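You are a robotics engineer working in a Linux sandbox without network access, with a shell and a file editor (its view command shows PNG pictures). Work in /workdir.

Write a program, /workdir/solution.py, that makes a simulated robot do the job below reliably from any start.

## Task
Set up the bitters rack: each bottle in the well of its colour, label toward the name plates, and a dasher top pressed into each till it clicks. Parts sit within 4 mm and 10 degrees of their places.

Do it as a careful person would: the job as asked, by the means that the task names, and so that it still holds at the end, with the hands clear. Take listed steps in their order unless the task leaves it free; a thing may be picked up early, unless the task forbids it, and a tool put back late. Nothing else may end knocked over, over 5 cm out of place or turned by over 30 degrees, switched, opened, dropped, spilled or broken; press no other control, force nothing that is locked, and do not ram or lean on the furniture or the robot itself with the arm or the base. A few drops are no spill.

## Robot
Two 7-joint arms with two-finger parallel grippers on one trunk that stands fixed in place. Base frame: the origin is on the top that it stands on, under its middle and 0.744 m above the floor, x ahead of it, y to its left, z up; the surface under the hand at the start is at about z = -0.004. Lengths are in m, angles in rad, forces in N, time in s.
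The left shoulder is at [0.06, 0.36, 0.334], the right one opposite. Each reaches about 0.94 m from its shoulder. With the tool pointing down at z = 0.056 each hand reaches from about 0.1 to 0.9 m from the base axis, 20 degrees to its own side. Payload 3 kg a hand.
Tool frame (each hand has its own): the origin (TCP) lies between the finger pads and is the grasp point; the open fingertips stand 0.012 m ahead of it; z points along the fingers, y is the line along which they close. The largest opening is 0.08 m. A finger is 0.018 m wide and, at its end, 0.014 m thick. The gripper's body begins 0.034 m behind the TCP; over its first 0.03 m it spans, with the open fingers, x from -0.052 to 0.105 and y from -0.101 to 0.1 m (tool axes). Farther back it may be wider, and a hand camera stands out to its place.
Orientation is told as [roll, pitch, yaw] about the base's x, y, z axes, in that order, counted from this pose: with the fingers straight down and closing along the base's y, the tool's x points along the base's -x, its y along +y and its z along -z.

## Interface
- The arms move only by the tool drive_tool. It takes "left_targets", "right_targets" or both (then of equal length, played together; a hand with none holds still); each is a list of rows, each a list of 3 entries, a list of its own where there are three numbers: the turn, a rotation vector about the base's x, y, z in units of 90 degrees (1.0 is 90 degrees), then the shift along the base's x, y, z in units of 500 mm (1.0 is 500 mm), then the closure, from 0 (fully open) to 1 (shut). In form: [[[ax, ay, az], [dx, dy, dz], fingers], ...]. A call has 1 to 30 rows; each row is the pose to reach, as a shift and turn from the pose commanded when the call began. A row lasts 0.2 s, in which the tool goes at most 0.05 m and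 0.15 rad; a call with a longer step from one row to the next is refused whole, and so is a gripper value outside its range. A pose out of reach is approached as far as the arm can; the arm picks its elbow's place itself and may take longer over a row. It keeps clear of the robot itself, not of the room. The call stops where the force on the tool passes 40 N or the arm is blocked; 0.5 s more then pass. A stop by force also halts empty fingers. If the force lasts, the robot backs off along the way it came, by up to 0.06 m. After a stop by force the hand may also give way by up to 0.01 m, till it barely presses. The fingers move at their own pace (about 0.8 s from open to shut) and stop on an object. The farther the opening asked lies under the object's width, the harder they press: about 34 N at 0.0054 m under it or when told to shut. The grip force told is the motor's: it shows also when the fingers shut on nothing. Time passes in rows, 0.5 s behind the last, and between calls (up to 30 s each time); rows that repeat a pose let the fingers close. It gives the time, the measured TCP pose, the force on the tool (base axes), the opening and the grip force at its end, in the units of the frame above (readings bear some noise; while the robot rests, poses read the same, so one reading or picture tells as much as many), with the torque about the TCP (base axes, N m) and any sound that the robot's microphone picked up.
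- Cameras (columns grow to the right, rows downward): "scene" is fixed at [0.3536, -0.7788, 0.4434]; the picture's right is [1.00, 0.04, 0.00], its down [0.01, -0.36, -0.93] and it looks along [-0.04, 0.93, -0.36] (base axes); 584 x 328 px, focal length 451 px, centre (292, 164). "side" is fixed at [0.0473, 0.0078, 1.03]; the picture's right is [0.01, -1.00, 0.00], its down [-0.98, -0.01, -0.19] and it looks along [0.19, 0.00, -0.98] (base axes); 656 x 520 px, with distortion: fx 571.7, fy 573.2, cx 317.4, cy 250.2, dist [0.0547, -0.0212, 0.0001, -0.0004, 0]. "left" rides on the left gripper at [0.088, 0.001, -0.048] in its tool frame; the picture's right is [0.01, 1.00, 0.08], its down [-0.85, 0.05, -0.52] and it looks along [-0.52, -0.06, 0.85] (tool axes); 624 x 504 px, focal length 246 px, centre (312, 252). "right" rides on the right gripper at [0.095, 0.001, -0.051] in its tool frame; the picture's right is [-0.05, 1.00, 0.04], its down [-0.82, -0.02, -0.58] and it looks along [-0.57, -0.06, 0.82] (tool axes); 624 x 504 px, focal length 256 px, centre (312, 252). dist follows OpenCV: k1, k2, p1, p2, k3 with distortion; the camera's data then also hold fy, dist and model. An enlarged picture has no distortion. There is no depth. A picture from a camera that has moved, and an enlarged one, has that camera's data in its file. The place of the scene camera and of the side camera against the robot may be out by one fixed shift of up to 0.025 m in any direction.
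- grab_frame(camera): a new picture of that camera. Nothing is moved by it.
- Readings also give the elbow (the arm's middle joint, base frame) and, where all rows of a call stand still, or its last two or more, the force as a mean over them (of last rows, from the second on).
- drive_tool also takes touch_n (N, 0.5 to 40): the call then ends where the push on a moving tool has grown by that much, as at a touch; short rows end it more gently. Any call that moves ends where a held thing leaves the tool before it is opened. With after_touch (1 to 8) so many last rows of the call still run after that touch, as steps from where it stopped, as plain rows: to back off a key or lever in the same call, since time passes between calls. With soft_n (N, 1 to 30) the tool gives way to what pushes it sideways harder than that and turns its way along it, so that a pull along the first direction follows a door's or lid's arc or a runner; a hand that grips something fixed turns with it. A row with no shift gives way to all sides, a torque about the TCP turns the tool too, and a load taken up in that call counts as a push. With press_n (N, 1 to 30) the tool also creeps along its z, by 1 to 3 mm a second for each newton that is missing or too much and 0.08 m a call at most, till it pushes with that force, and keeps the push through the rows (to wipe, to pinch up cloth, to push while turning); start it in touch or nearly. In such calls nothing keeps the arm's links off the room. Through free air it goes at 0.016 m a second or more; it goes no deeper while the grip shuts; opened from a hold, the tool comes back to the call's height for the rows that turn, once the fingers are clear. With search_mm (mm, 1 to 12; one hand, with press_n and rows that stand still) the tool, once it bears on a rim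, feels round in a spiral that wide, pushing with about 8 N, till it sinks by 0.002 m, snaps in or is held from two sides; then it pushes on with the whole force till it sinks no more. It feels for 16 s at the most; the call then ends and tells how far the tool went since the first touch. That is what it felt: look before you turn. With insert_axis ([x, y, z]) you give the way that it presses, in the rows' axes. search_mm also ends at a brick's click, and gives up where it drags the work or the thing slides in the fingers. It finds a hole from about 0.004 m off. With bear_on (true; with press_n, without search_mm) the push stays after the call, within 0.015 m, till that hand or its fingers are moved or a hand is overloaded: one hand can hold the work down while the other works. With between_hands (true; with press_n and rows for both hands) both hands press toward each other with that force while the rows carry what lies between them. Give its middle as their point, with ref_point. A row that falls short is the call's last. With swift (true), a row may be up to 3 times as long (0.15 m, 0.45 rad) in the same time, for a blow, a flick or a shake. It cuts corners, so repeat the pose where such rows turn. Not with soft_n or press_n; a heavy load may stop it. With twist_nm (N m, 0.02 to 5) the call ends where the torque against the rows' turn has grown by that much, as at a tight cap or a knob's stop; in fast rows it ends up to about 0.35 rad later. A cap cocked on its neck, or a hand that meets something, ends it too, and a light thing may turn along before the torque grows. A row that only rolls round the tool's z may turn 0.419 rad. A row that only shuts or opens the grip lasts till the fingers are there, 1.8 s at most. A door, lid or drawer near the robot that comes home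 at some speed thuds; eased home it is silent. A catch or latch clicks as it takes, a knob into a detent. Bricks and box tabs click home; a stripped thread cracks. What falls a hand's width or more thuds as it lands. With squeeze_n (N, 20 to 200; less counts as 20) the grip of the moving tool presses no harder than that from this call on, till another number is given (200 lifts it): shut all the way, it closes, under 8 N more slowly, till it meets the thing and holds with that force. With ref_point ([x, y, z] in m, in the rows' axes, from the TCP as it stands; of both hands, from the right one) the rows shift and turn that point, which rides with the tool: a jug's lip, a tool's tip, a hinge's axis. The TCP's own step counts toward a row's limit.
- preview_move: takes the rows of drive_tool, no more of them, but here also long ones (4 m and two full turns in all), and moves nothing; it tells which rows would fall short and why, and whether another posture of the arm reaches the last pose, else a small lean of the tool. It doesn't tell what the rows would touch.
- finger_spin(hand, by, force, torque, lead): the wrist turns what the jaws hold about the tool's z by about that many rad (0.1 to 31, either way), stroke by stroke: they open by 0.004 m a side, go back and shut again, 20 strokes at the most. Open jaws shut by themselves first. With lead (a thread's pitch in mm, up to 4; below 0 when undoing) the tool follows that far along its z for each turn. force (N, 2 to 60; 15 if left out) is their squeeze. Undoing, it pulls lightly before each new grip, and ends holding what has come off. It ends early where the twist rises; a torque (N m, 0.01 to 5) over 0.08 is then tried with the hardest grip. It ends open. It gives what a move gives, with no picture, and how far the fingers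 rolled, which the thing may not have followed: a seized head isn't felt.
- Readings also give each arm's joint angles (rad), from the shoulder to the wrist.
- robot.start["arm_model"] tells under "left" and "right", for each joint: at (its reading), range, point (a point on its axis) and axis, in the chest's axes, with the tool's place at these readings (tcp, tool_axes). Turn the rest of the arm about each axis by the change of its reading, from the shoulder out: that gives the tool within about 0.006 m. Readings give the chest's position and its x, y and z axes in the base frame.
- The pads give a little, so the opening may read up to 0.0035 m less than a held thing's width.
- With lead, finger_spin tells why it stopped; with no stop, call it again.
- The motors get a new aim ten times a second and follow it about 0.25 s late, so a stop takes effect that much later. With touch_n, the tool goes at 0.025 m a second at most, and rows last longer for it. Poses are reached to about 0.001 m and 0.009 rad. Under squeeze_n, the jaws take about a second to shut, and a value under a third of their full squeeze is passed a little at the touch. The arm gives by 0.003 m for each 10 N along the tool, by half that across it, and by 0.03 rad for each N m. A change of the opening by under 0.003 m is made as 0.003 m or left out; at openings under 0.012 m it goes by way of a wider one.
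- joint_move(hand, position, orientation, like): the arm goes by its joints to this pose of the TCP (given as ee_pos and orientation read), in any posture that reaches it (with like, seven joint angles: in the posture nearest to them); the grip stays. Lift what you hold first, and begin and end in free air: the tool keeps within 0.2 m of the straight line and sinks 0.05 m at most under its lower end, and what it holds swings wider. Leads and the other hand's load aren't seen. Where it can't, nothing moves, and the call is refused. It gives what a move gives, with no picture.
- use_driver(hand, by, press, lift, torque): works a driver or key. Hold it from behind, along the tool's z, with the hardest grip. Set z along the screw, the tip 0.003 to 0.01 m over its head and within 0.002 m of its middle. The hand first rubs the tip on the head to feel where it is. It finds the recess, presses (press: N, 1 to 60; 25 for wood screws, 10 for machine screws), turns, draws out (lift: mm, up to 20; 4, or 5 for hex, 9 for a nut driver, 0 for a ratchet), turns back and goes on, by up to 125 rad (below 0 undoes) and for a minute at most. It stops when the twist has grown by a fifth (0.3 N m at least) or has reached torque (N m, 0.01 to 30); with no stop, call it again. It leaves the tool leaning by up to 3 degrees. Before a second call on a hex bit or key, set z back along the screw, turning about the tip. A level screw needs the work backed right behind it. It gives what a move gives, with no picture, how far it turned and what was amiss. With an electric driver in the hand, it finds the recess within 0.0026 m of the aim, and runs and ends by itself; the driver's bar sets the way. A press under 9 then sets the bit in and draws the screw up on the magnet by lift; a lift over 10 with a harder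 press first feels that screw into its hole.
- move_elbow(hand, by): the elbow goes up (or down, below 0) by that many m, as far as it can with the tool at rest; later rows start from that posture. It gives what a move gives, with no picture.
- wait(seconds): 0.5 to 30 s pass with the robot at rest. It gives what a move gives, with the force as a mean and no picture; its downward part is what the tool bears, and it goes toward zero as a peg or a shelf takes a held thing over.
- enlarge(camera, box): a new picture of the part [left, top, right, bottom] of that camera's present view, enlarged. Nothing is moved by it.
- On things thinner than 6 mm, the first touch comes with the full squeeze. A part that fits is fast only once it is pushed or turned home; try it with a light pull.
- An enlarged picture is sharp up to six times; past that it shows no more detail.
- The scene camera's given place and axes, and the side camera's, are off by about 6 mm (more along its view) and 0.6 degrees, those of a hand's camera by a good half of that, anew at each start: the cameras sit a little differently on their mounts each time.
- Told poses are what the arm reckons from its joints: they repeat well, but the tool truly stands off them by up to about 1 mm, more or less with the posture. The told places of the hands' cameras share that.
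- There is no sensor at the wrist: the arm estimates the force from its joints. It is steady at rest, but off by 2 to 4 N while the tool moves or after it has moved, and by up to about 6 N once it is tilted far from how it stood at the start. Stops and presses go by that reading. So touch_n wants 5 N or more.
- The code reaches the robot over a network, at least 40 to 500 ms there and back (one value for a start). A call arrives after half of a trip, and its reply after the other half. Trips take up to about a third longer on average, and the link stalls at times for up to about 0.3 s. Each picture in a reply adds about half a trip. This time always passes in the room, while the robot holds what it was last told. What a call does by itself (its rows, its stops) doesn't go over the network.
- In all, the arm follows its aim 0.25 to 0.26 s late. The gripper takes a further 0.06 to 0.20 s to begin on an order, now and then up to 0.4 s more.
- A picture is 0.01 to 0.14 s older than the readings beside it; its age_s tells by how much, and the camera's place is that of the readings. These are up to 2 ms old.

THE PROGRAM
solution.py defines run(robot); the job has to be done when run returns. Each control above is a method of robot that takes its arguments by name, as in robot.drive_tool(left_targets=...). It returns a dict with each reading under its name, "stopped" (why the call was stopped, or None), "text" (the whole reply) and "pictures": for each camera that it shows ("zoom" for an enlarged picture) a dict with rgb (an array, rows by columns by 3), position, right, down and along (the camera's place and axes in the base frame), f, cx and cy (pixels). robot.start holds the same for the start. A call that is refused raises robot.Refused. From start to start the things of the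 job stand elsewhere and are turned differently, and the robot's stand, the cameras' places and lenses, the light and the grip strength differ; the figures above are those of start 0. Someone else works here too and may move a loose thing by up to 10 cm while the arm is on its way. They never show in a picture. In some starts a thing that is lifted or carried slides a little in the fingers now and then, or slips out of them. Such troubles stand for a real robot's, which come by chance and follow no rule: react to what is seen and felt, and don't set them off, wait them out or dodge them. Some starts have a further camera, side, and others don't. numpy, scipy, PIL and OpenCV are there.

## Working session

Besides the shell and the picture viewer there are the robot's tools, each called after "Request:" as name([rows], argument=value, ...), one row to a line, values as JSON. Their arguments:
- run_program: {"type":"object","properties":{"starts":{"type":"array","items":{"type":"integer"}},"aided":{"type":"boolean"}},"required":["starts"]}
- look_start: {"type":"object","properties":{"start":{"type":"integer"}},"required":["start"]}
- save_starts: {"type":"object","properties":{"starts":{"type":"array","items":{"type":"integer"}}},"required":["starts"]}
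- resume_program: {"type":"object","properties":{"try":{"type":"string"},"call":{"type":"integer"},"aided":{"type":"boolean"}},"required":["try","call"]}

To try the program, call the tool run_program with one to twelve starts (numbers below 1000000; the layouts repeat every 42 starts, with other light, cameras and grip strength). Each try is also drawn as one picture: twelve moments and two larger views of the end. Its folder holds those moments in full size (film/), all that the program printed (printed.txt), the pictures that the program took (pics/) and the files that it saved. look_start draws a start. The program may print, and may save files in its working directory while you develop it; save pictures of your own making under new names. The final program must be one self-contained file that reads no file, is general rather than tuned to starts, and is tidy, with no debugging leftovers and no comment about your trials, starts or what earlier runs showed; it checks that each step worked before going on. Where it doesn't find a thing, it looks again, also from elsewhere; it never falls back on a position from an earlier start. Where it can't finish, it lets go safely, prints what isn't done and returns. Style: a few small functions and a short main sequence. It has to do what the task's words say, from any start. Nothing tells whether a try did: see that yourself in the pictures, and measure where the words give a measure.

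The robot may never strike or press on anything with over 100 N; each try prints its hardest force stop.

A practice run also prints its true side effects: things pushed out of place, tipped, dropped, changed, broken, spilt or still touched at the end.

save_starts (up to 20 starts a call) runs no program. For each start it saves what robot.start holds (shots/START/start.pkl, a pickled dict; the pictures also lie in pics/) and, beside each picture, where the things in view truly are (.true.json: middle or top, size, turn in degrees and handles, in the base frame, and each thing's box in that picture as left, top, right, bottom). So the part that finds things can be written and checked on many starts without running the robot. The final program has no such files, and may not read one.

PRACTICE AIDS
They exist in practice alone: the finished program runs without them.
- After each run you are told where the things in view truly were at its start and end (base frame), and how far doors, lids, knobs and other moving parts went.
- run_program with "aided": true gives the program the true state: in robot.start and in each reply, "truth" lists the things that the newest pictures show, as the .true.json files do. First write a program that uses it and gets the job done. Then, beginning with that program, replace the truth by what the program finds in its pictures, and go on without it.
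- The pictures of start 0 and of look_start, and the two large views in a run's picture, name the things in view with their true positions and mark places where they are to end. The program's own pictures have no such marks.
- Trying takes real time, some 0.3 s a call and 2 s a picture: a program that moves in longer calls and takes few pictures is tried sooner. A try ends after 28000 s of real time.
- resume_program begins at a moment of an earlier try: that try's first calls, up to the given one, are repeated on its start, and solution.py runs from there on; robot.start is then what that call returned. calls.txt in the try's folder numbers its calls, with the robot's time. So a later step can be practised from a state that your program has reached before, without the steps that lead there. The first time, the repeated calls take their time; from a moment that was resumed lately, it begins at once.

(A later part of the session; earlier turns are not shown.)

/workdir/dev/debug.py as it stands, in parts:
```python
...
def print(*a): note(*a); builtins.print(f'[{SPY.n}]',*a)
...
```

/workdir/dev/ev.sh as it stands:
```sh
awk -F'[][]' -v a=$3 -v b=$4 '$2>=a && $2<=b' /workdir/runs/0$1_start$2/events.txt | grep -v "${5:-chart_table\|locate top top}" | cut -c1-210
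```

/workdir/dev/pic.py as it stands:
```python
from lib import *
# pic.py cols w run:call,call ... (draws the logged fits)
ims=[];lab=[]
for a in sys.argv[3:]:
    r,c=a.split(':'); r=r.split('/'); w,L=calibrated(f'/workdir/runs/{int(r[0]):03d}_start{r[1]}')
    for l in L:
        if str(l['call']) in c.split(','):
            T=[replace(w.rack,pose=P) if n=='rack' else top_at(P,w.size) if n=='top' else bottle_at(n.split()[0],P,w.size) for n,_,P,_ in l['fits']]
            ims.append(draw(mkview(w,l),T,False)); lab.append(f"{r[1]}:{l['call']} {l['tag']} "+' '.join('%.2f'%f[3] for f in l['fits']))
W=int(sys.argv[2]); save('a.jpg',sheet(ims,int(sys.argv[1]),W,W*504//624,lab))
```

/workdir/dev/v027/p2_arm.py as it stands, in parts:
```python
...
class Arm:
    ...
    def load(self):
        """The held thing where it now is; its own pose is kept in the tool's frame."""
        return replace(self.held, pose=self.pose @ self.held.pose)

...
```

Request:
run_program(starts=[107,109,110,111,112,113,114,115,116,117,118,119], aided=true)

```text
start 107: the program ran to its end; ended at 1118 s after 574 calls; force stops 0; side effects: none; picture: runs/028_start107/film.png
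truly, at the start (base frame, m): bitters rack middle [0.368, -0.049, 0.017], turned -94.0 degrees; orange bitters bottle middle [0.383, -0.345, 0.049], turned 58.0 degrees; celery bitters bottle middle [0.346, 0.361, 0.049], turned 152.0 degrees; cherry bitters bottle middle [0.167, 0.193, 0.049], turned -101.0 degrees; lemon bitters bottle middle [0.269, 0.226, 0.049], turned -151.0 degrees; lavender bitters bottle middle [0.061, -0.117, 0.049], turned -25.0 degrees; dasher top middle [0.136, 0.042, 0.008], turned -149.0 degrees; dasher top middle [0.098, -0.242, 0.008], turned -37.0 degrees; dasher top middle [0.456, 0.039, 0.008], turned -55.0 degrees; dasher top middle [0.236, -0.336, 0.008], turned -95.0 degrees; dasher top middle [0.279, -0.083, 0.008], turned -33.0 degrees; leaflet middle [0.645, -0.024, 0.135], turned -98.0 degrees; dasher block middle [0.216, -0.115, 0.019], turned -98.0 degrees
truly, at the end (base frame, m): bitters rack middle [0.368, -0.049, 0.017], turned -94.0 degrees; orange bitters bottle middle [0.392, 0.088, 0.063], turned -94.0 degrees; celery bitters bottle middle [0.387, 0.019, 0.063], turned -95.0 degrees; cherry bitters bottle middle [0.382, -0.05, 0.063], turned -94.0 degrees; lemon bitters bottle middle [0.377, -0.119, 0.063], turned -93.0 degrees; lavender bitters bottle middle [0.371, -0.187, 0.063], turned -95.0 degrees; dasher top middle [0.392, 0.088, 0.122], turned 74.0 degrees; dasher top middle [0.371, -0.187, 0.122], turned 62.0 degrees; dasher top middle [0.377, -0.119, 0.122], turned -110.0 degrees; dasher top middle [0.387, 0.019, 0.122], turned -1.0 degrees; dasher top middle [0.382, -0.05, 0.122], turned 64.0 degrees
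[244] Setback: the right arm has no clear way.
[574] real 1483 cpu 231

start 109: the program ran to its end; ended at 1926 s after 943 calls; force stops 0; side effects: none; picture: runs/028_start109/film.png
truly, at the start (base frame, m): bitters rack middle [0.39, 0.097, 0.015], turned -100.0 degrees; orange bitters bottle middle [0.381, 0.359, 0.047], turned -45.0 degrees; celery bitters bottle middle [0.281, -0.227, 0.047], turned 112.0 degrees; cherry bitters bottle middle [0.531, 0.351, 0.047], turned 158.0 degrees; lemon bitters bottle middle [0.377, -0.157, 0.047], turned 126.0 degrees; lavender bitters bottle middle [0.406, 0.442, 0.047], turned 108.0 degrees; dasher top middle [0.16, -0.058, 0.006], turned 172.0 degrees; dasher top middle [0.23, 0.292, 0.006], turned -76.0 degrees; dasher top middle [0.515, 0.159, 0.006], turned -102.0 degrees; dasher top middle [0.531, 0.263, 0.006], turned -93.0 degrees; dasher top middle [0.294, 0.283, 0.006], turned -144.0 degrees; leaflet middle [0.678, 0.164, 0.134], turned -107.0 degrees
truly, at the end (base frame, m): bitters rack middle [0.39, 0.097, 0.015], turned -100.0 degrees; orange bitters bottle middle [0.429, 0.23, 0.061], turned -100.0 degrees; celery bitters bottle middle [0.417, 0.163, 0.061], turned -101.0 degrees; cherry bitters bottle middle [0.403, 0.095, 0.061], turned -100.0 degrees; lemon bitters bottle middle [0.391, 0.028, 0.061], turned -100.0 degrees; lavender bitters bottle middle [0.378, -0.041, 0.061], turned -102.0 degrees; dasher top middle [0.391, 0.028, 0.12], turned 172.0 degrees; dasher top middle [0.417, 0.163, 0.12], turned 40.0 degrees; dasher top middle [0.403, 0.095, 0.12], turned -59.0 degrees; dasher top middle [0.429, 0.23, 0.12], turned 59.0 degrees; dasher top middle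 [0.378, -0.041, 0.12], turned -104.0 degrees
[91] Setback: the top is not where it was.
[369] Setback: the top left the fingers.
[427] Setback: no posture of the arm reaches there.
[505] Setback: no posture of the arm reaches there.
[552] Setback: no posture of the arm reaches there.
[631] Setback: no posture of the arm reaches there.
[745] Setback: the top left the fingers.
[767] Setback: no posture of the arm reaches there.
[808] Setback: no posture of the arm reaches there.
[831] Setback: no posture of the arm reaches there.
[940] real 2278 cpu 555

start 110: the program ran to its end; ended at 969 s after 518 calls; force stops 0; side effects: none; picture: runs/028_start110/film.png
truly, at the start (base frame, m): bitters rack middle [0.464, -0.112, 0.018], turned -77.0 degrees; orange bitters bottle middle [0.214, -0.165, 0.05], turned -162.0 degrees; celery bitters bottle middle [0.057, 0.182, 0.05], turned -151.0 degrees; cherry bitters bottle middle [0.359, -0.257, 0.05], turned -172.0 degrees; lemon bitters bottle middle [0.234, 0.251, 0.05], turned 34.0 degrees; lavender bitters bottle middle [0.184, 0.031, 0.05], turned -102.0 degrees; dasher top middle [0.369, -0.189, 0.01], turned 60.0 degrees; dasher top middle [0.426, 0.229, 0.01], turned -30.0 degrees; dasher top middle [0.277, 0.053, 0.01], turned -12.0 degrees; dasher top middle [0.376, -0.331, 0.01], turned 2.0 degrees; dasher top middle [0.125, -0.157, 0.01], turned 91.0 degrees; leaflet middle [0.656, 0.03, 0.142], turned -82.0 degrees
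truly, at the end (base frame, m): bitters rack middle [0.464, -0.112, 0.018], turned -77.0 degrees; orange bitters bottle middle [0.445, 0.025, 0.064], turned -77.0 degrees; celery bitters bottle middle [0.462, -0.042, 0.064], turned -76.0 degrees; cherry bitters bottle middle [0.477, -0.109, 0.064], turned -76.0 degrees; lemon bitters bottle middle [0.494, -0.175, 0.064], turned -77.0 degrees; lavender bitters bottle middle [0.509, -0.242, 0.064], turned -77.0 degrees; dasher top middle [0.494, -0.175, 0.123], turned 120.0 degrees; dasher top middle [0.445, 0.025, 0.123], turned 73.0 degrees; dasher top middle [0.462, -0.042, 0.123], turned -38.0 degrees; dasher top middle [0.477, -0.109, 0.123], turned -167.0 degrees; dasher top middle [0.509, -0.242, 0.123], turned -56.0 degrees
[94] Setback: the left arm has no clear way.
[518] real 1395 cpu 231

start 111: the program ran to its end; ended at 1034 s after 545 calls; force stops 0; side effects: none; picture: runs/028_start111/film.png
truly, at the start (base frame, m): bitters rack middle [0.407, 0.108, 0.016], turned 73.0 degrees; orange bitters bottle middle [0.162, 0.141, 0.05], turned -63.0 degrees; celery bitters bottle middle [0.179, -0.26, 0.05], turned -86.0 degrees; cherry bitters bottle middle [0.192, 0.01, 0.05], turned -103.0 degrees; lemon bitters bottle middle [0.36, 0.349, 0.05], turned -97.0 degrees; lavender bitters bottle middle [0.233, 0.278, 0.05], turned -119.0 degrees; dasher top middle [0.118, 0.024, 0.008], turned 42.0 degrees; dasher top middle [0.19, -0.048, 0.008], turned -135.0 degrees; dasher top middle [0.347, -0.122, 0.008], turned 22.0 degrees; dasher top middle [0.235, 0.183, 0.007], turned 88.0 degrees; dasher top middle [0.534, -0.151, 0.008], turned 110.0 degrees; leaflet middle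 [0.672, 0.147, 0.123], turned -85.0 degrees
truly, at the end (base frame, m): bitters rack middle [0.407, 0.108, 0.016], turned 73.0 degrees; orange bitters bottle middle [0.353, -0.026, 0.064], turned 73.0 degrees; celery bitters bottle middle [0.374, 0.043, 0.064], turned 73.0 degrees; cherry bitters bottle middle [0.394, 0.112, 0.064], turned 73.0 degrees; lemon bitters bottle middle [0.414, 0.179, 0.064], turned 73.0 degrees; lavender bitters bottle middle [0.435, 0.249, 0.064], turned 74.0 degrees; dasher top middle [0.394, 0.112, 0.125], turned -24.0 degrees; dasher top middle [0.353, -0.026, 0.125], turned -74.0 degrees; dasher top middle [0.414, 0.179, 0.125], turned 97.0 degrees; dasher top middle [0.435, 0.249, 0.125], turned 62.0 degrees; dasher top middle [0.374, 0.043, 0.125], turned -19.0 degrees
[285] Setback: the top left the fingers.
[545] real 1450 cpu 232

start 112: the program ran to its end; ended at 845 s after 482 calls; force stops 0; side effects: none; picture: runs/028_start112/film.png
truly, at the start (base frame, m): bitters rack middle [0.407, -0.163, 0.016], turned 99.0 degrees; orange bitters bottle middle [0.367, 0.116, 0.048], turned 4.0 degrees; celery bitters bottle middle [0.116, -0.178, 0.048], turned 68.0 degrees; cherry bitters bottle middle [0.388, 0.209, 0.048], turned -28.0 degrees; lemon bitters bottle middle [0.217, 0.154, 0.048], turned 35.0 degrees; lavender bitters bottle middle [0.392, -0.41, 0.048], turned -115.0 degrees; dasher top middle [0.155, 0.039, 0.007], turned -8.0 degrees; dasher top middle [0.186, -0.382, 0.007], turned -63.0 degrees; dasher top middle [0.284, 0.027, 0.007], turned -151.0 degrees; dasher top middle [0.28, -0.353, 0.007], turned -134.0 degrees; dasher top middle [0.196, -0.026, 0.007], turned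 -112.0 degrees; leaflet middle [0.629, -0.081, 0.122], turned -103.0 degrees
truly, at the end (base frame, m): bitters rack middle [0.407, -0.163, 0.016], turned 99.0 degrees; orange bitters bottle middle [0.417, -0.301, 0.062], turned 99.0 degrees; celery bitters bottle middle [0.406, -0.234, 0.062], turned 99.0 degrees; cherry bitters bottle middle [0.395, -0.165, 0.062], turned 99.0 degrees; lemon bitters bottle middle [0.383, -0.095, 0.062], turned 99.0 degrees; lavender bitters bottle middle [0.372, -0.027, 0.062], turned 99.0 degrees; dasher top middle [0.395, -0.165, 0.122], turned 47.0 degrees; dasher top middle [0.406, -0.234, 0.122], turned 29.0 degrees; dasher top middle [0.372, -0.027, 0.122], turned 29.0 degrees; dasher top middle [0.417, -0.301, 0.122], turned -63.0 degrees; dasher top middle [0.383, -0.095, 0.122], turned 35.0 degrees
[482] real 1159 cpu 155

start 113: the program ran to its end; ended at 837 s after 425 calls; force stops 0; side effects: none; picture: runs/028_start113/film.png
truly, at the start (base frame, m): bitters rack middle [0.415, 0.003, 0.015], turned -81.0 degrees; orange bitters bottle middle [0.331, -0.346, 0.048], turned -129.0 degrees; celery bitters bottle middle [0.231, 0.171, 0.048], turned 85.0 degrees; cherry bitters bottle middle [0.189, 0.093, 0.048], turned -99.0 degrees; lemon bitters bottle middle [0.42, -0.219, 0.048], turned 147.0 degrees; lavender bitters bottle middle [0.462, 0.219, 0.048], turned -133.0 degrees; dasher top middle [0.23, -0.211, 0.006], turned -69.0 degrees; dasher top middle [0.143, 0.004, 0.006], turned -6.0 degrees; dasher top middle [0.335, -0.002, 0.006], turned -124.0 degrees; dasher top middle [0.265, -0.259, 0.006], turned -62.0 degrees; dasher top middle [0.531, -0.136, 0.006],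 turned -25.0 degrees; leaflet middle [0.669, 0.117, 0.129], turned -79.0 degrees
truly, at the end (base frame, m): bitters rack middle [0.415, 0.003, 0.015], turned -81.0 degrees; orange bitters bottle middle [0.408, 0.142, 0.061], turned -82.0 degrees; celery bitters bottle middle [0.418, 0.074, 0.061], turned -82.0 degrees; cherry bitters bottle middle [0.429, 0.005, 0.061], turned -82.0 degrees; lemon bitters bottle middle [0.438, -0.064, 0.061], turned -81.0 degrees; lavender bitters bottle middle [0.448, -0.133, 0.061], turned -82.0 degrees; dasher top middle [0.418, 0.074, 0.121], turned 15.0 degrees; dasher top middle [0.429, 0.005, 0.121], turned 48.0 degrees; dasher top middle [0.408, 0.142, 0.121], turned 55.0 degrees; dasher top middle [0.448, -0.133, 0.121], turned -42.0 degrees; dasher top middle [0.438, -0.064, 0.121], turned 8.0 degrees
[425] real 1218 cpu 175

start 114: the program ran to its end; ended at 1000 s after 514 calls; force stops 0; side effects: none; picture: runs/028_start114/film.png
truly, at the start (base frame, m): bitters rack middle [0.396, -0.043, 0.013], turned -67.0 degrees; orange bitters bottle middle [0.173, -0.062, 0.046], turned -150.0 degrees; celery bitters bottle middle [0.335, 0.255, 0.046], turned -160.0 degrees; cherry bitters bottle middle [0.169, -0.5, 0.046], turned -171.0 degrees; lemon bitters bottle middle [0.15, -0.196, 0.046], turned -67.0 degrees; lavender bitters bottle middle [0.403, -0.312, 0.046], turned 42.0 degrees; dasher top middle [0.23, -0.104, 0.005], turned -154.0 degrees; dasher top middle [0.257, 0.019, 0.005], turned -72.0 degrees; dasher top middle [0.348, -0.562, 0.005], turned -131.0 degrees; dasher top middle [0.403, -0.516, 0.005], turned -100.0 degrees; dasher top middle [0.356, -0.385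, 0.005], turned 61.0 degrees; leaflet middle [0.666, -0.123, 0.121], turned -77.0 degrees; dasher block middle [0.26, -0.257, 0.002], turned -80.0 degrees
truly, at the end (base frame, m): bitters rack middle [0.396, -0.043, 0.013], turned -67.0 degrees; orange bitters bottle middle [0.354, 0.09, 0.06], turned -67.0 degrees; celery bitters bottle middle [0.381, 0.025, 0.06], turned -67.0 degrees; cherry bitters bottle middle [0.408, -0.039, 0.06], turned -68.0 degrees; lemon bitters bottle middle [0.436, -0.102, 0.06], turned -67.0 degrees; lavender bitters bottle middle [0.463, -0.166, 0.06], turned -67.0 degrees; dasher top middle [0.354, 0.09, 0.12], turned 43.0 degrees; dasher top middle [0.436, -0.102, 0.12], turned -42.0 degrees; dasher top middle [0.408, -0.039, 0.12], turned -27.0 degrees; dasher top middle [0.381, 0.025, 0.12], turned 23.0 degrees; dasher top middle [0.463, -0.166, 0.12], turned -57.0 degrees
[140] Setback: the cherry bottle did not go down all the way.
[514] real 1396 cpu 202

start 115: the program ran to its end; ended at 859 s after 459 calls; force stops 0; side effects: none; picture: runs/028_start115/film.png
truly, at the start (base frame, m): bitters rack middle [0.458, 0.013, 0.012], turned -109.0 degrees; orange bitters bottle middle [0.328, 0.401, 0.044], turned -62.0 degrees; celery bitters bottle middle [0.394, 0.215, 0.044], turned 26.0 degrees; cherry bitters bottle middle [0.304, -0.322, 0.044], turned -112.0 degrees; lemon bitters bottle middle [0.343, 0.267, 0.044], turned -154.0 degrees; lavender bitters bottle middle [0.369, -0.264, 0.044], turned 147.0 degrees; dasher top middle [0.508, 0.242, 0.003], turned 18.0 degrees; dasher top middle [0.185, 0.006, 0.003], turned -148.0 degrees; dasher top middle [0.309, -0.215, 0.003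], turned -121.0 degrees; dasher top middle [0.182, -0.05, 0.003], turned -143.0 degrees; dasher top middle [0.108, -0.051, 0.003], turned 83.0 degrees; leaflet middle [0.701, 0.018, 0.119], turned -94.0 degrees; dasher block middle [0.291, -0.005, 0.001], turned -94.0 degrees
truly, at the end (base frame, m): bitters rack middle [0.458, 0.013, 0.012], turned -109.0 degrees; orange bitters bottle middle [0.514, 0.139, 0.057], turned -109.0 degrees; celery bitters bottle middle [0.493, 0.074, 0.057], turned -108.0 degrees; cherry bitters bottle middle [0.471, 0.009, 0.057], turned -109.0 degrees; lemon bitters bottle middle [0.448, -0.057, 0.057], turned -109.0 degrees; lavender bitters bottle middle [0.427, -0.121, 0.057], turned -109.0 degrees; dasher top middle [0.514, 0.139, 0.116], turned 61.0 degrees; dasher top middle [0.448, -0.057, 0.116], turned -47.0 degrees; dasher top middle [0.427, -0.121, 0.116], turned -47.0 degrees; dasher top middle [0.471, 0.009, 0.116], turned 38.0 degrees; dasher top middle [0.493, 0.074, 0.116], turned -85.0 degrees
[459] real 1228 cpu 184

start 116: the program ran to its end; ended at 850 s after 473 calls; force stops 0; side effects: none; picture: runs/028_start116/film.png
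truly, at the start (base frame, m): bitters rack middle [0.466, 0.043, 0.018], turned -87.0 degrees; orange bitters bottle middle [0.514, -0.241, 0.051], turned 134.0 degrees; celery bitters bottle middle [0.18, 0.014, 0.051], turned 180.0 degrees; cherry bitters bottle middle [0.364, 0.407, 0.051], turned 51.0 degrees; lemon bitters bottle middle [0.306, 0.161, 0.051], turned -91.0 degrees; lavender bitters bottle middle [0.187, -0.08, 0.051], turned 153.0 degrees; dasher top middle [0.142, -0.211, 0.01], turned 87.0 degrees; dasher top middle [0.176, 0.238, 0.01], turned -114.0 degrees; dasher top middle [0.495, -0.159, 0.01], turned 19.0 degrees; dasher top middle [0.359, 0.044, 0.009], turned -16.0 degrees; dasher top middle [0.207, 0.135, 0.01], turned -106.0 degrees; leaflet middle [0.668, 0.098, 0.137], turned -92.0 degrees; dasher block middle [0.285, 0.003, 0.007], turned -74.0 degrees
truly, at the end (base frame, m): bitters rack middle [0.466, 0.043, 0.018], turned -87.0 degrees; orange bitters bottle middle [0.473, 0.183, 0.065], turned -87.0 degrees; celery bitters bottle middle [0.476, 0.114, 0.065], turned -87.0 degrees; cherry bitters bottle middle [0.479, 0.044, 0.065], turned -88.0 degrees; lemon bitters bottle middle [0.483, -0.025, 0.065], turned -87.0 degrees; lavender bitters bottle middle [0.486, -0.095, 0.065], turned -88.0 degrees; dasher top middle [0.483, -0.025, 0.125], turned -56.0 degrees; dasher top middle [0.476, 0.114, 0.125], turned -114.0 degrees; dasher top middle [0.479, 0.044, 0.125], turned -122.0 degrees; dasher top middle [0.486, -0.095, 0.125], turned -59.0 degrees; dasher top middle [0.473, 0.183, 0.125], turned 62.0 degrees
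[473] real 1198 cpu 177

start 117: the program ran to its end; ended at 1577 s after 811 calls; force stops 0; side effects: none; picture: runs/028_start117/film.png
truly, at the start (base frame, m): bitters rack middle [0.434, -0.015, 0.015], turned -84.0 degrees; orange bitters bottle middle [0.31, 0.243, 0.048], turned -176.0 degrees; celery bitters bottle middle [0.487, -0.273, 0.048], turned -44.0 degrees; cherry bitters bottle middle [0.249, 0.269, 0.048], turned 111.0 degrees; lemon bitters bottle middle [0.278, 0.369, 0.048], turned -146.0 degrees; lavender bitters bottle middle [0.378, -0.276, 0.048], turned -103.0 degrees; dasher top middle [0.392, 0.206, 0.007], turned -13.0 degrees; dasher top middle [0.306, 0.1, 0.007], turned -27.0 degrees; dasher top middle [0.531, -0.033, 0.007], turned 69.0 degrees; dasher top middle [0.157, -0.259, 0.007], turned -131.0 degrees; dasher top middle [0.172, -0.111, 0.007], turned 24.0 degrees; leaflet middle [0.676, -0.09, 0.122], turned -86.0 degrees
truly, at the end (base frame, m): bitters rack middle [0.434, -0.015, 0.015], turned -84.0 degrees; orange bitters bottle middle [0.432, 0.124, 0.061], turned -84.0 degrees; celery bitters bottle middle [0.439, 0.056, 0.061], turned -84.0 degrees; cherry bitters bottle middle [0.447, -0.014, 0.061], turned -84.0 degrees; lemon bitters bottle middle [0.455, -0.081, 0.061], turned -84.0 degrees; lavender bitters bottle middle [0.462, -0.15, 0.061], turned -83.0 degrees; dasher top middle [0.439, 0.056, 0.121], turned -92.0 degrees; dasher top middle [0.462, -0.15, 0.121], turned 168.0 degrees; dasher top middle [0.447, -0.014, 0.121], turned 111.0 degrees; dasher top middle [0.51, -0.084, 0.015], turned -37.0 degrees; dasher top middle [0.432, 0.124, 0.121], turned 63.0 degrees
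[331] Setback: the top left the fingers.
[395] Setback: the top is not where it was.
[506] Setback: the top left the fingers.
[558] Setback: the top is not where it was.
[581] Setback: the top is not where it seemed to be.
[635] Setback: no further top is in sight and within reach.
[658] Setback: no further top is in sight and within reach.
[682] Setback: no further top is in sight and within reach.
[706] Setback: no further top is in sight and within reach.
[730] Setback: no further top is in sight and within reach.
[755] Setback: no further top is in sight and within reach.
[782] Setback: no further top is in sight and within reach.
[807] Setback: no further top is in sight and within reach.
[811] Not done: the lemon bottle has no top clicked in.
[811] real 1947 cpu 399

start 118: the program ran to its end; ended at 1037 s after 559 calls; force stops 0; side effects: none; picture: runs/028_start118/film.png
truly, at the start (base frame, m): bitters rack middle [0.428, -0.036, 0.013], turned 99.0 degrees; orange bitters bottle middle [0.364, 0.304, 0.045], turned 76.0 degrees; celery bitters bottle middle [0.161, -0.022, 0.045], turned -38.0 degrees; cherry bitters bottle middle [0.294, 0.295, 0.045], turned -158.0 degrees; lemon bitters bottle middle [0.043, 0.222, 0.045], turned -90.0 degrees; lavender bitters bottle middle [0.331, -0.399, 0.045], turned -133.0 degrees; dasher top middle [0.346, -0.129, 0.005], turned 103.0 degrees; dasher top middle [0.214, 0.108, 0.005], turned 40.0 degrees; dasher top middle [0.221, 0.261, 0.005], turned 142.0 degrees; dasher top middle [0.166, -0.19, 0.004], turned -21.0 degrees; dasher top middle [0.141, 0.074, 0.005], turned -155.0 degrees; leaflet middle [0.645, 0.049, 0.134], turned -84.0 degrees; dasher block middle [0.257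, -0.017, 0.002], turned -86.0 degrees
truly, at the end (base frame, m): bitters rack middle [0.428, -0.036, 0.013], turned 99.0 degrees; orange bitters bottle middle [0.435, -0.172, 0.058], turned 98.0 degrees; celery bitters bottle middle [0.425, -0.105, 0.058], turned 98.0 degrees; cherry bitters bottle middle [0.416, -0.037, 0.058], turned 98.0 degrees; lemon bitters bottle middle [0.405, 0.029, 0.058], turned 98.0 degrees; lavender bitters bottle middle [0.395, 0.096, 0.058], turned 100.0 degrees; dasher top middle [0.435, -0.172, 0.117], turned 15.0 degrees; dasher top middle [0.395, 0.096, 0.117], turned 126.0 degrees; dasher top middle [0.405, 0.029, 0.117], turned 34.0 degrees; dasher top middle [0.416, -0.037, 0.117], turned -50.0 degrees; dasher top middle [0.425, -0.105, 0.117], turned -69.0 degrees
[559] real 1504 cpu 257

start 119: the program ran to its end; ended at 808 s after 436 calls; force stops 0; side effects: none; picture: runs/028_start119/film.png
truly, at the start (base frame, m): bitters rack middle [0.473, 0.031, 0.014], turned 113.0 degrees; orange bitters bottle middle [0.377, 0.346, 0.048], turned -11.0 degrees; celery bitters bottle middle [0.255, 0.066, 0.048], turned -172.0 degrees; cherry bitters bottle middle [0.189, -0.064, 0.048], turned 54.0 degrees; lemon bitters bottle middle [0.319, -0.295, 0.048], turned 48.0 degrees; lavender bitters bottle middle [0.562, 0.249, 0.048], turned -72.0 degrees; dasher top middle [0.447, -0.262, 0.006], turned 87.0 degrees; dasher top middle [0.315, 0.186, 0.006], turned -180.0 degrees; dasher top middle [0.341, -0.138, 0.006], turned 153.0 degrees; dasher top middle [0.476, -0.32, 0.006], turned 4.0 degrees; dasher top middle [0.351, 0.0, 0.006], turned 46.0 degrees; leaflet middle [0.723, -0.093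, 0.119], turned -93.0 degrees
truly, at the end (base frame, m): bitters rack middle [0.473, 0.031, 0.014], turned 113.0 degrees; orange bitters bottle middle [0.515, -0.104, 0.062], turned 114.0 degrees; celery bitters bottle middle [0.488, -0.04, 0.062], turned 115.0 degrees; cherry bitters bottle middle [0.46, 0.026, 0.062], turned 113.0 degrees; lemon bitters bottle middle [0.433, 0.091, 0.062], turned 112.0 degrees; lavender bitters bottle middle [0.406, 0.156, 0.062], turned 113.0 degrees; dasher top middle [0.515, -0.104, 0.123], turned -68.0 degrees; dasher top middle [0.406, 0.156, 0.123], turned 51.0 degrees; dasher top middle [0.433, 0.091, 0.123], turned 30.0 degrees; dasher top middle [0.46, 0.026, 0.123], turned 22.0 degrees; dasher top middle [0.488, -0.04, 0.123], turned 52.0 degrees
[436] real 1236 cpu 182
```

```bash
cd /workdir/dev; mkdir -p v028; cp p[1-5]_*.py debug.py v028/; sh ev.sh 28 117 300 660 "zzz"
```

```text
[301] lower [-0.2, -0.6, -0.1]
[304] locate put_top top 0.78 [0.4 0.3 0. ] [ 0.  0. -0.]
[304] plan top [0.392 0.206 0.006] left [-0.71  0.35  0.97  2.77  0.74  0.23 -2.29]
[308] locate re_top top 0.71 [-0.5 -0.1  0. ] [-0.  -0.   2.6]
[312] fetch top l c13.5 w37.5 tilt 25
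[314] glide off 0.44 0.001 [-0.47  0.12  0.25  2.53  0.16  0.92 -2.89] [-0.92  0.15  0.68  2.53  0.08  0.91 -2.83]
[319] lower [0.4, 0.0, -0.0]
[324] locate top top 0.76 [-9.3 -6.7  0. ] [ 0.   0.  -1.2]
[324] plan top [0.421 0.413 0.006] left [-0.02  0.44  0.17  2.37 -0.74  1.07 -0.24]
[327] locate re_top top 0.78 [-0.5  0.2  0. ] [ 0.   0.  -0.2]
[331] ! drive_tool left stopped in row 4 (left hand): the held thing left the tool; the commanded pose is now the  {}
[331] Setback: the top left the fingers.
[349] chart_table [6.1, 13.3, 3.2, 7.6, 3.6, 3.1, 1.9, 0.0] tops 3
[351] locate top top 0.85 [1.5 0.2 0. ] [  0.   0. 146.]
[356] locate top top 0.77 [ 5.2 -0.   0. ] [ -0.    0.  -27.1]
[358] locate top top 0.78 [-0.2  0.2  0. ] [ 0.   0.  85.9]
[358] plan top [0.352 0.44  0.006] left [-0.71  0.32  0.08  2.59  0.71  0.93  0.24]
[362] locate re_top top 0.77 [0.8 0.  0. ] [ 0.  -0.  -0.1]
[366] fetch top l c6.3 w20.7 tilt 45
[382] locate held_ top 0.69 [0.5 1.  0.3] [-0.  -0.  -0.5]
[382] locate held_ top 0.72 [0.7 1.  0.3] [-0.1 -1.2  1.3]
[382] locate held_ celery bottle 0.75 [-0.1  1.1  0.1] [0. 0. 0.]
[384] lower [0.6, -0.1, -0.8]
[387] locate put_top top 0.74 [ 0.9 -0.2  0. ] [ 0.  0. -0.]
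[387] plan top [0.305 0.1   0.006] right [ 0.7   0.52  0.46  2.21 -0.96  0.72 -0.74]
[395] locate re_top top 0.00 [0. 0. 0.] [0. 0. 0.]
[395] Setback: the top is not where it was.
[415] chart_table [6.2, 12.2, 3.1, 7.3, 3.8, 2.9, 0.0] tops 2
[419] locate top top 0.77 [ 2.6 -1.9  0. ] [ -0.   -0.  -76.7]
[424] locate top top 0.85 [1.2 0.3 0. ] [  0.   0. 146.]
[424] plan top [0.259 0.186 0.006] right [ 0.22  0.88  0.95  2.37  0.52 -0.29  1.61]
[429] locate re_top top 0.80 [-0.1 -0.   0. ] [-0. -0. -0.]
[433] fetch top r c8.7 w20.7 tilt 37
[460] locate held_ top 0.75 [ 0.3  0.8 -0. ] [ 0.  -0.  -0.6]
[460] locate held_ top 0.75 [ 0.3  0.7 -0.1] [-0.1 -0.2  3.6]
[460] locate held_ lavender bottle 0.73 [0.9 0.6 0.1] [ 0. -0.  0.]
[462] lower [0.1, 0.5, -0.2]
[465] locate put_top top 0.76 [ 0.6 -0.2  0. ] [0. 0. 0.]
[465] plan top [ 0.157 -0.26   0.006] left [ 0.83  0.69  0.54  2.14  0.18  0.12 -1.12]
[473] locate re_top top 0.76 [0.2 1.6 0. ] [-0.   0.  -2.5]
[477] fetch top l c18.3 w37.5 tilt 25
[491] lower [0.5, -0.3, 0.3]
[496] locate top top 0.75 [ 0.2 -0.7  0. ] [-0.  0.  3.]
[496] plan top [0.461 0.36  0.006] left [ 0.12  0.5  -0.42  2.31  0.94  1.15  0.24]
[500] locate re_top top 0.78 [ 0.4 -0.1  0. ] [ 0.  -0.  -0.2]
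[504] fetch top l c6.6 w20.7 tilt 45
[506] ! drive_tool left stopped in row 4 (left hand): the held thing left the tool; the commanded pose is now the  {}
[506] Setback: the top left the fingers.
[523] chart_table [6.3, 12.9, 3.1, 7.6, 3.0, 0.0] tops 1
[526] locate top top 0.66 [3.9 4.1 0. ] [ 0.  -0.  75.3]
[526] plan top [0.464 0.368 0.006] left [-0.92  0.54  0.57  2.35  0.46  0.86  0.57]
[530] locate re_top top 0.59 [0.4 0.1 0. ] [0.  0.  0.8]
[534] fetch top l c6.7 w20.7 tilt 45
[552] locate held_ top 0.59 [ 0.8  0.7 -1.8] [ 0.  -0.  -0.3]
[552] locate held_ top 0.67 [-0.2  0.7 -0.3] [-1.5 13.7 -1.4]
[552] locate held_ lemon bottle 0.75 [-0.1  1.  -0.2] [0. 0. 0.]
[555] ! drive_tool left stopped in row 3 (left hand): it sank and bears again, or is held from two sides; the comm {'ince the first touch': [0.0043, 0.0019, -0.0064]}
[555] lower [4.8, 1.4, 1.9]
[556] ! drive_tool left  {'heard': 'thud'}
[558] locate put_top top 0.14 [0. 0. 0.] [0. 0. 0.]
[558] Setback: the top is not where it was.
[577] chart_table [6.3, 13.1, 3.3, 7.6, 2.0, 0.0] tops 1
[579] locate top top 0.25 [0. 0. 0.] [0. 0. 0.]
[581] locate top top 0.37 [ 0.9 -3.   0. ] [0. 0. 0.]
[581] Setback: the top is not where it seemed to be.
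[598] chart_table [6.5, 11.9, 3.5, 7.6, 2.0, 0.1] tops 1
[600] locate top top 0.31 [-10.4   7.    0. ] [  0.   -0.  142.5]
[604] locate top top 0.40 [-0.   0.4  0. ] [-0.  -0.  -0.4]
[608] locate press_top top 0.78 [ 0.5 -0.8  0. ] [0. 0. 0.]
[610] ! drive_tool right  {'heard': 'snap'}
[612] locate press_top top 0.74 [0.4 0.2 0. ] [0. 0. 0.]
[612] press_top orange
[616] locate press_top top 0.77 [ 0.5 -0.5  0. ] [ 0.  0. -0.]
[618] ! drive_tool right  {'heard': 'snap'}
[620] locate press_top top 0.77 [0.6 0.3 0. ] [ 0.  0. -0.]
[620] press_top celery
[623] locate press_top top 0.74 [ 0.9 -0.8  0. ] [0. 0. 0.]
[625] ! drive_tool right  {'heard': 'snap'}
[627] locate press_top top 0.74 [ 0.6 -0.1  0. ] [ 0.  0. -0.]
[627] press_top cherry
[631] locate press_top top 0.49 [1.4 0.2 0. ] [0. 0. 0.]
[633] ! drive_tool right  {'heard': 'snap'}
[635] locate press_top top 0.52 [ 0.  -0.4  0. ] [0. 0. 0.]
[635] press_top lavender
[635] Setback: no further top is in sight and within reach.
[654] chart_table [6.1, 11.7, 3.3, 7.4, 1.9, 0.0] tops 1
[656] locate top top 0.28 [0. 0. 0.] [0. 0. 0.]
[658] locate top top 0.51 [-5.3  5.6  2. ] [ -4.6 -27.7 -18.3]
[658] Setback: no further top is in sight and within reach.
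```

```bash
cd /workdir/dev; sh ev.sh 28 109 340 940
```

```text
[351] locate held_ top 0.74 [ 1.2  0.3 -0.3] [-0.  -0.   0.4]
[351] locate held_ top 0.77 [ 1.2  0.4 -0.3] [ 0.3 -0.6  3.9]
[351] locate held_ celery bottle 0.70 [ 0.7 -0.9  0.1] [0. 0. 0.]
[353] lower [0.5, 0.2, -0.7]
[356] locate put_top top 0.76 [1.  0.7 0. ] [ 0.  0. -0.]
[356] plan top [ 0.16  -0.057  0.006] left [ 0.79  0.33  0.46  2.56  0.03  0.37 -2.08]
[361] locate re_top top 0.72 [-0.5 -0.3  0. ] [-0.   0.  -0.1]
[365] fetch top l c13.0 w20.6 tilt 10
[369] ! drive_tool left stopped in row 6 (left hand): the held thing left the tool; the commanded pose is now the  {'heard': 'thud'}
[369] Setback: the top left the fingers.
[427] Setback: no posture of the arm reaches there.
[505] Setback: no posture of the arm reaches there.
[552] Setback: no posture of the arm reaches there.
[631] Setback: no posture of the arm reaches there.
[659] plan top [0.531 0.264 0.006] left [-0.37  0.83  0.64  1.78 -0.42  1.37  0.31]
[662] locate re_top top 0.76 [ 0.5 -0.6  0. ] [0.  0.  0.2]
[666] fetch top l c6.5 w20.6 tilt 37
[685] locate held_ top 0.76 [0.1 0.  0.2] [0.1 0.  0. ]
[685] locate held_ top 0.77 [ 0.1 -0.   0.2] [ 1.2 -0.6  1.7]
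[685] locate held_ orange bottle 0.72 [ 1.8 -1.7  1.5] [-0. -0. -0.]
[687] lower [0.6, 0.1, -1.3]
[690] locate put_top top 0.65 [0.6 0.4 0. ] [0. 0. 0.]
[690] plan top [ 0.314 -0.108  0.006] left [ 0.94  0.82  0.42  1.72 -0.85  1.43 -0.34]
[695] locate re_top top 0.82 [ 1.  -0.5  0. ] [-0.   0.  -0.1]
[699] fetch top l c11.8 w20.6 tilt 45
[713] locate held_ top 0.73 [ 0.3 -0.1  0.3] [-0. -0.  0.]
[713] locate held_ top 0.75 [ 0.2 -0.1  0.4] [-0.4 -0.8 -5.7]
[713] locate held_ lemon bottle 0.73 [0.3 0.7 0.5] [ 0. -0.  0.]
[715] lower [-0.1, -0.6, -0.7]
[718] locate put_top top 0.62 [ 0.9 -1.1  0. ] [ 0.  0. -0.]
[718] plan top [0.294 0.283 0.006] left [-1.16 -0.54  1.88  2.84 -2.41 -0.05  0.68]
[725] locate re_top top 0.74 [ 0.3 -0.7  0. ] [ 0.  0. -0.]
[729] fetch top l c14.2 w20.6 tilt 28
[733] glide off 0.73 0.001 [-0.51 -0.32  1.2   2.55 -1.72  0.22 -0.21] [-0.81 -0.73  1.45  2.38 -2.2  -0.17  0.52]
[733] REFUSED joint_move it found no way there; nothing moved [-0.51 -0.32  1.2   2.55 -1.72  0.22 -0.21] [-0.81, -0.731, 1.452, 2.379, -2.204, -0.169, 0.518]
[735] glide off 0.72 0.001 [-0.51 -0.32  1.2   2.55 -1.72  0.22 -0.21] [-0.81 -0.73  1.45  2.38 -2.19 -0.17  0.5 ]
[737] glide off 0.93 0.0 [-0.53 -0.35  1.21  2.18 -1.58  0.32 -0.26] [-0.99 -1.03  1.28  1.93 -2.04 -0.37  0.67]
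[737] REFUSED joint_move it found no way there; nothing moved [-0.53 -0.35  1.21  2.18 -1.58  0.32 -0.26] [-0.988, -1.035, 1.279, 1.927, -2.035, -0.372, 0.67]
[739] glide off 0.89 0.0 [-0.53 -0.35  1.21  2.18 -1.58  0.32 -0.26] [-1.   -1.06  1.26  1.93 -1.98 -0.4   0.63]
[741] glide off 1.06 0.0 [-0.67 -0.6   1.07  1.85 -1.42  0.15 -0.16] [-1.2  -1.12  0.96  1.51 -1.91 -0.49  0.9 ]
[741] REFUSED joint_move it found no way there; nothing moved [-0.67 -0.6   1.07  1.85 -1.42  0.15 -0.16] [-1.204, -1.117, 0.956, 1.513, -1.913, -0.489, 0.899]
[743] glide off 1.12 0.001 [-0.67 -0.6   1.07  1.85 -1.42  0.15 -0.16] [-1.21 -1.11  0.97  1.49 -1.97 -0.48  0.96]
[745] ! drive_tool left stopped in row 20 (left hand): the held thing left the tool; the commanded pose is now the {'heard': 'thud, thud'}
[745] Setback: the top left the fingers.
[767] Setback: no posture of the arm reaches there.
[808] Setback: no posture of the arm reaches there.
[831] Setback: no posture of the arm reaches there.
[851] plan top [ 0.61  -0.164  0.006] right [-0.32  0.63  0.56  2.24 -0.29  0.18 -0.72]
[855] locate re_top top 0.65 [ 0.4 -0.5  0. ] [ 0.  -0.  -0.1]
[859] fetch top r c11.5 w20.6 tilt 18
[867] lower [0.0, 0.1, 0.3]
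[872] plan top [ 0.46  -0.359  0.006] right [ 0.29  0.44  0.02  2.36 -0.83  1.   -0.35]
[875] locate re_top top 0.78 [-0.2 -0.4  0. ] [-0.  -0.  -0.1]
[879] fetch top r c5.7 w20.6 tilt 45
[892] locate held_ top 0.72 [-0.5  0.2  0.4] [-0.   0.   0.3]
[892] locate held_ top 0.74 [-0.7  0.3  0.5] [-0.6 -0.3 -0.7]
[892] locate held_ lavender bottle 0.65 [-0.2 -0.2  0.2] [ 0. -0.  0.]
[894] lower [-0.1, 0.5, 1.5]
[897] locate put_top top 0.67 [ 1.  -0.4  0. ] [0. 0. 0.]
[902] locate press_top top 0.59 [ 1.6 -1.3  0. ] [0. 0. 0.]
[904] ! drive_tool left  {'heard': 'snap'}
[906] locate press_top top 0.59 [0.1 1.  0. ] [0. 0. 0.]
[906] press_top orange
[910] locate press_top top 0.66 [1.2 0.  0. ] [0. 0. 0.]
[912] ! drive_tool left  {'heard': 'snap'}
[914] locate press_top top 0.64 [1.  0.6 0. ] [ 0.  0. -0.]
[914] press_top celery
[917] locate press_top top 0.62 [-0.3  0.1  0. ] [ 0.  0. -0.]
[919] ! drive_tool left  {'heard': 'snap'}
[921] locate press_top top 0.65 [0.8 0.7 0. ] [0. 0. 0.]
[921] press_top cherry
[925] locate press_top top 0.71 [0.3 0.6 0. ] [0. 0. 0.]
[927] ! drive_tool left  {'heard': 'snap'}
[929] locate press_top top 0.68 [0.4 0.9 0. ] [0. 0. 0.]
[929] press_top lemon
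[932] locate press_top top 0.70 [-0.   1.2  0. ] [0. 0. 0.]
[934] ! drive_tool left  {'heard': 'snap'}
[936] locate press_top top 0.69 [0.4 0.1 0. ] [ 0.  0. -0.]
[936] press_top lavender
```

View /workdir/runs/028_start117/film.png

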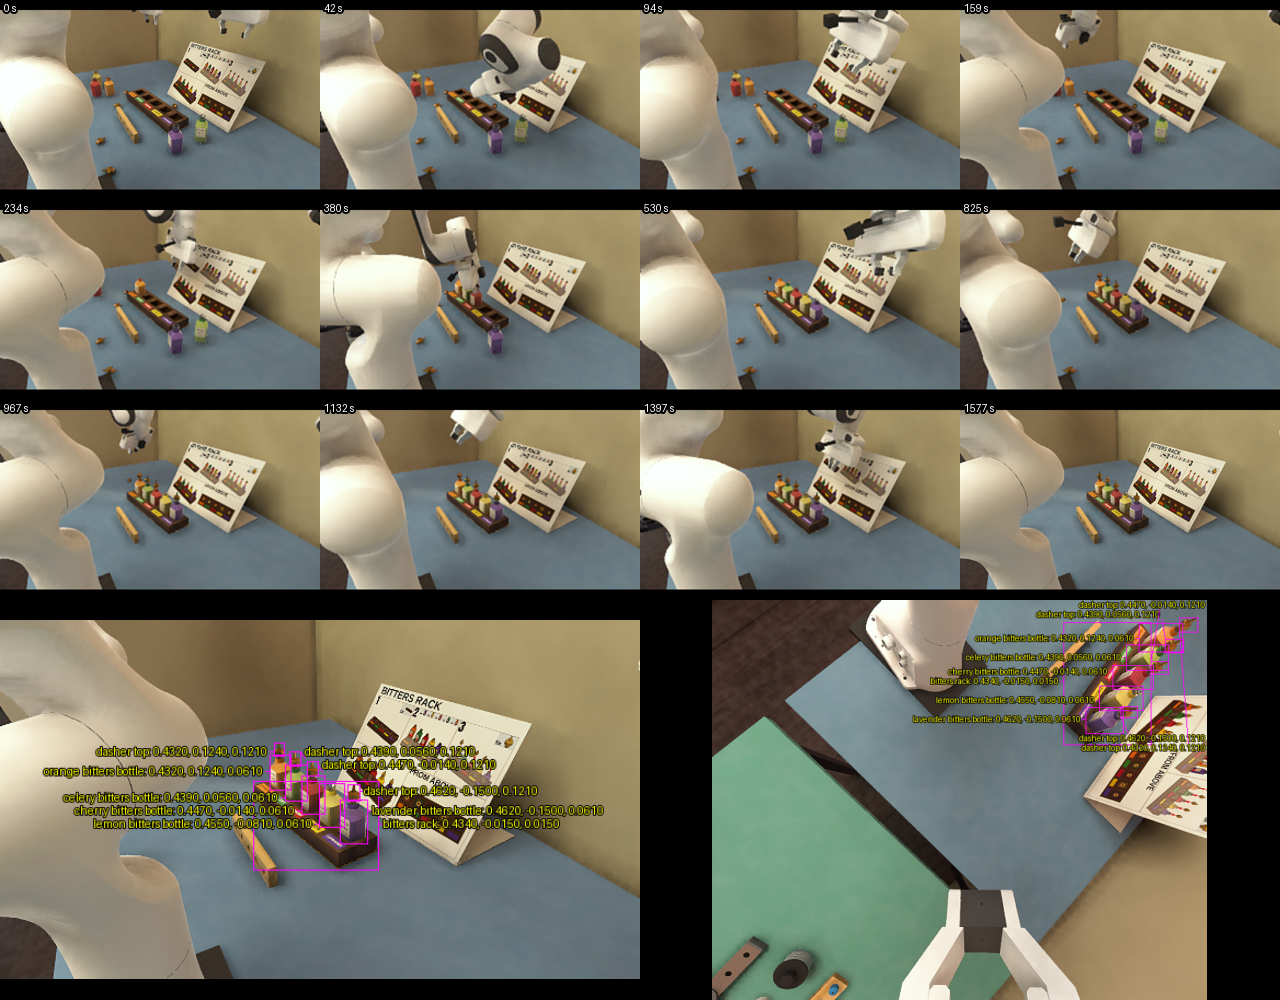

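```bash
cd /workdir/dev; export OMP_NUM_THREADS=1; python3 pic.py 3 420 28/117:552,558,579,581,604,658; python3 - <<'E'
import pickle,numpy as np
L=pickle.load(open('/workdir/runs/028_start117/log.pkl','rb'))
for l in L:
    if l['call'] in (552,558,658):
        print(l['call'],l['tag'],[ (t['name'],t.get('middle'),t.get('tilt')) for t in l['truth'] if 'top' in t['name'] or 'lemon' in t['name']])
        for f in l['fits']: print('   ',f[0],f[2][:3,3].round(4),f[2][:3,2].round(3),round(f[3],2))
E
cat u13.py
```

```text
552 held_ [('lemon bitters bottle', None, 0), ('dasher top', None, 0), ('dasher top', None, 0), ('dasher top', None, 0), ('dasher top', None, 23), ('dasher top', None, 0)]
    top [ 0.4552 -0.0824  0.1454] [0.003 0.    1.   ] 0.59
    top [ 0.4542 -0.0823  0.1469] [0.241 0.023 0.97 ] 0.67
    lemon bottle [ 0.4542 -0.0816  0.0086] [ 0. -0.  1.] 0.75
558 put_top [('lemon bitters bottle', None, 0), ('dasher top', None, 0), ('dasher top', None, 0), ('dasher top', None, 0), ('dasher top', None, 0), ('dasher top', None, 0)]
    top [ 0.4542 -0.0816  0.1219] [0. 0. 1.] 0.14
658 top [('lemon bitters bottle', None, 0), ('dasher top', None, 0), ('dasher top', None, 0), ('dasher top', None, 0), ('dasher top', None, 0), ('dasher top', None, 0)]
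    top [ 0.5107 -0.0824  0.0083] [ 0.836 -0.283  0.469] 0.51
from lib import *
import re,glob
for r in runs('01[89]*')+runs('02*'):
    E=open(r+'/events.txt').read().split('\n'); L=None
    for i,l in enumerate(E):
        if 'left the fingers' in l:
            f=[x for x in E[:i] if ' fetch ' in x or ' plan ' in x]; pl=[x for x in f if ' plan ' in x][-1]; n=int(l[1:l.index(']')]); L=L or log(r)
            re_=[x for x in L if x['tag'].startswith('re_') and x['call']<n][-1]; nm='dasher top' if 'top' in l else l.split()[3]
            before=np.array([u['centre'] for x in L if x['call']<=n and x['call']>n-250 for u in x['truth'] or [] if nm in u['name']])
            after={tuple(np.round(u['centre'],2).tolist())+(u['tilt'],) for x in L if n<x['call']<n+22 and x['tag']=='survey' for u in x['truth'] or [] if nm in u['name'] and norm(before-u['centre'],axis=1).min()>.002}
            print(r[-11:],n-re_['call'],re.findall(r'row \d+',E[i-1]),'thud' in E[i-1],nm[-6:],re_['guess'][:2,3],list(after)[:2])
```

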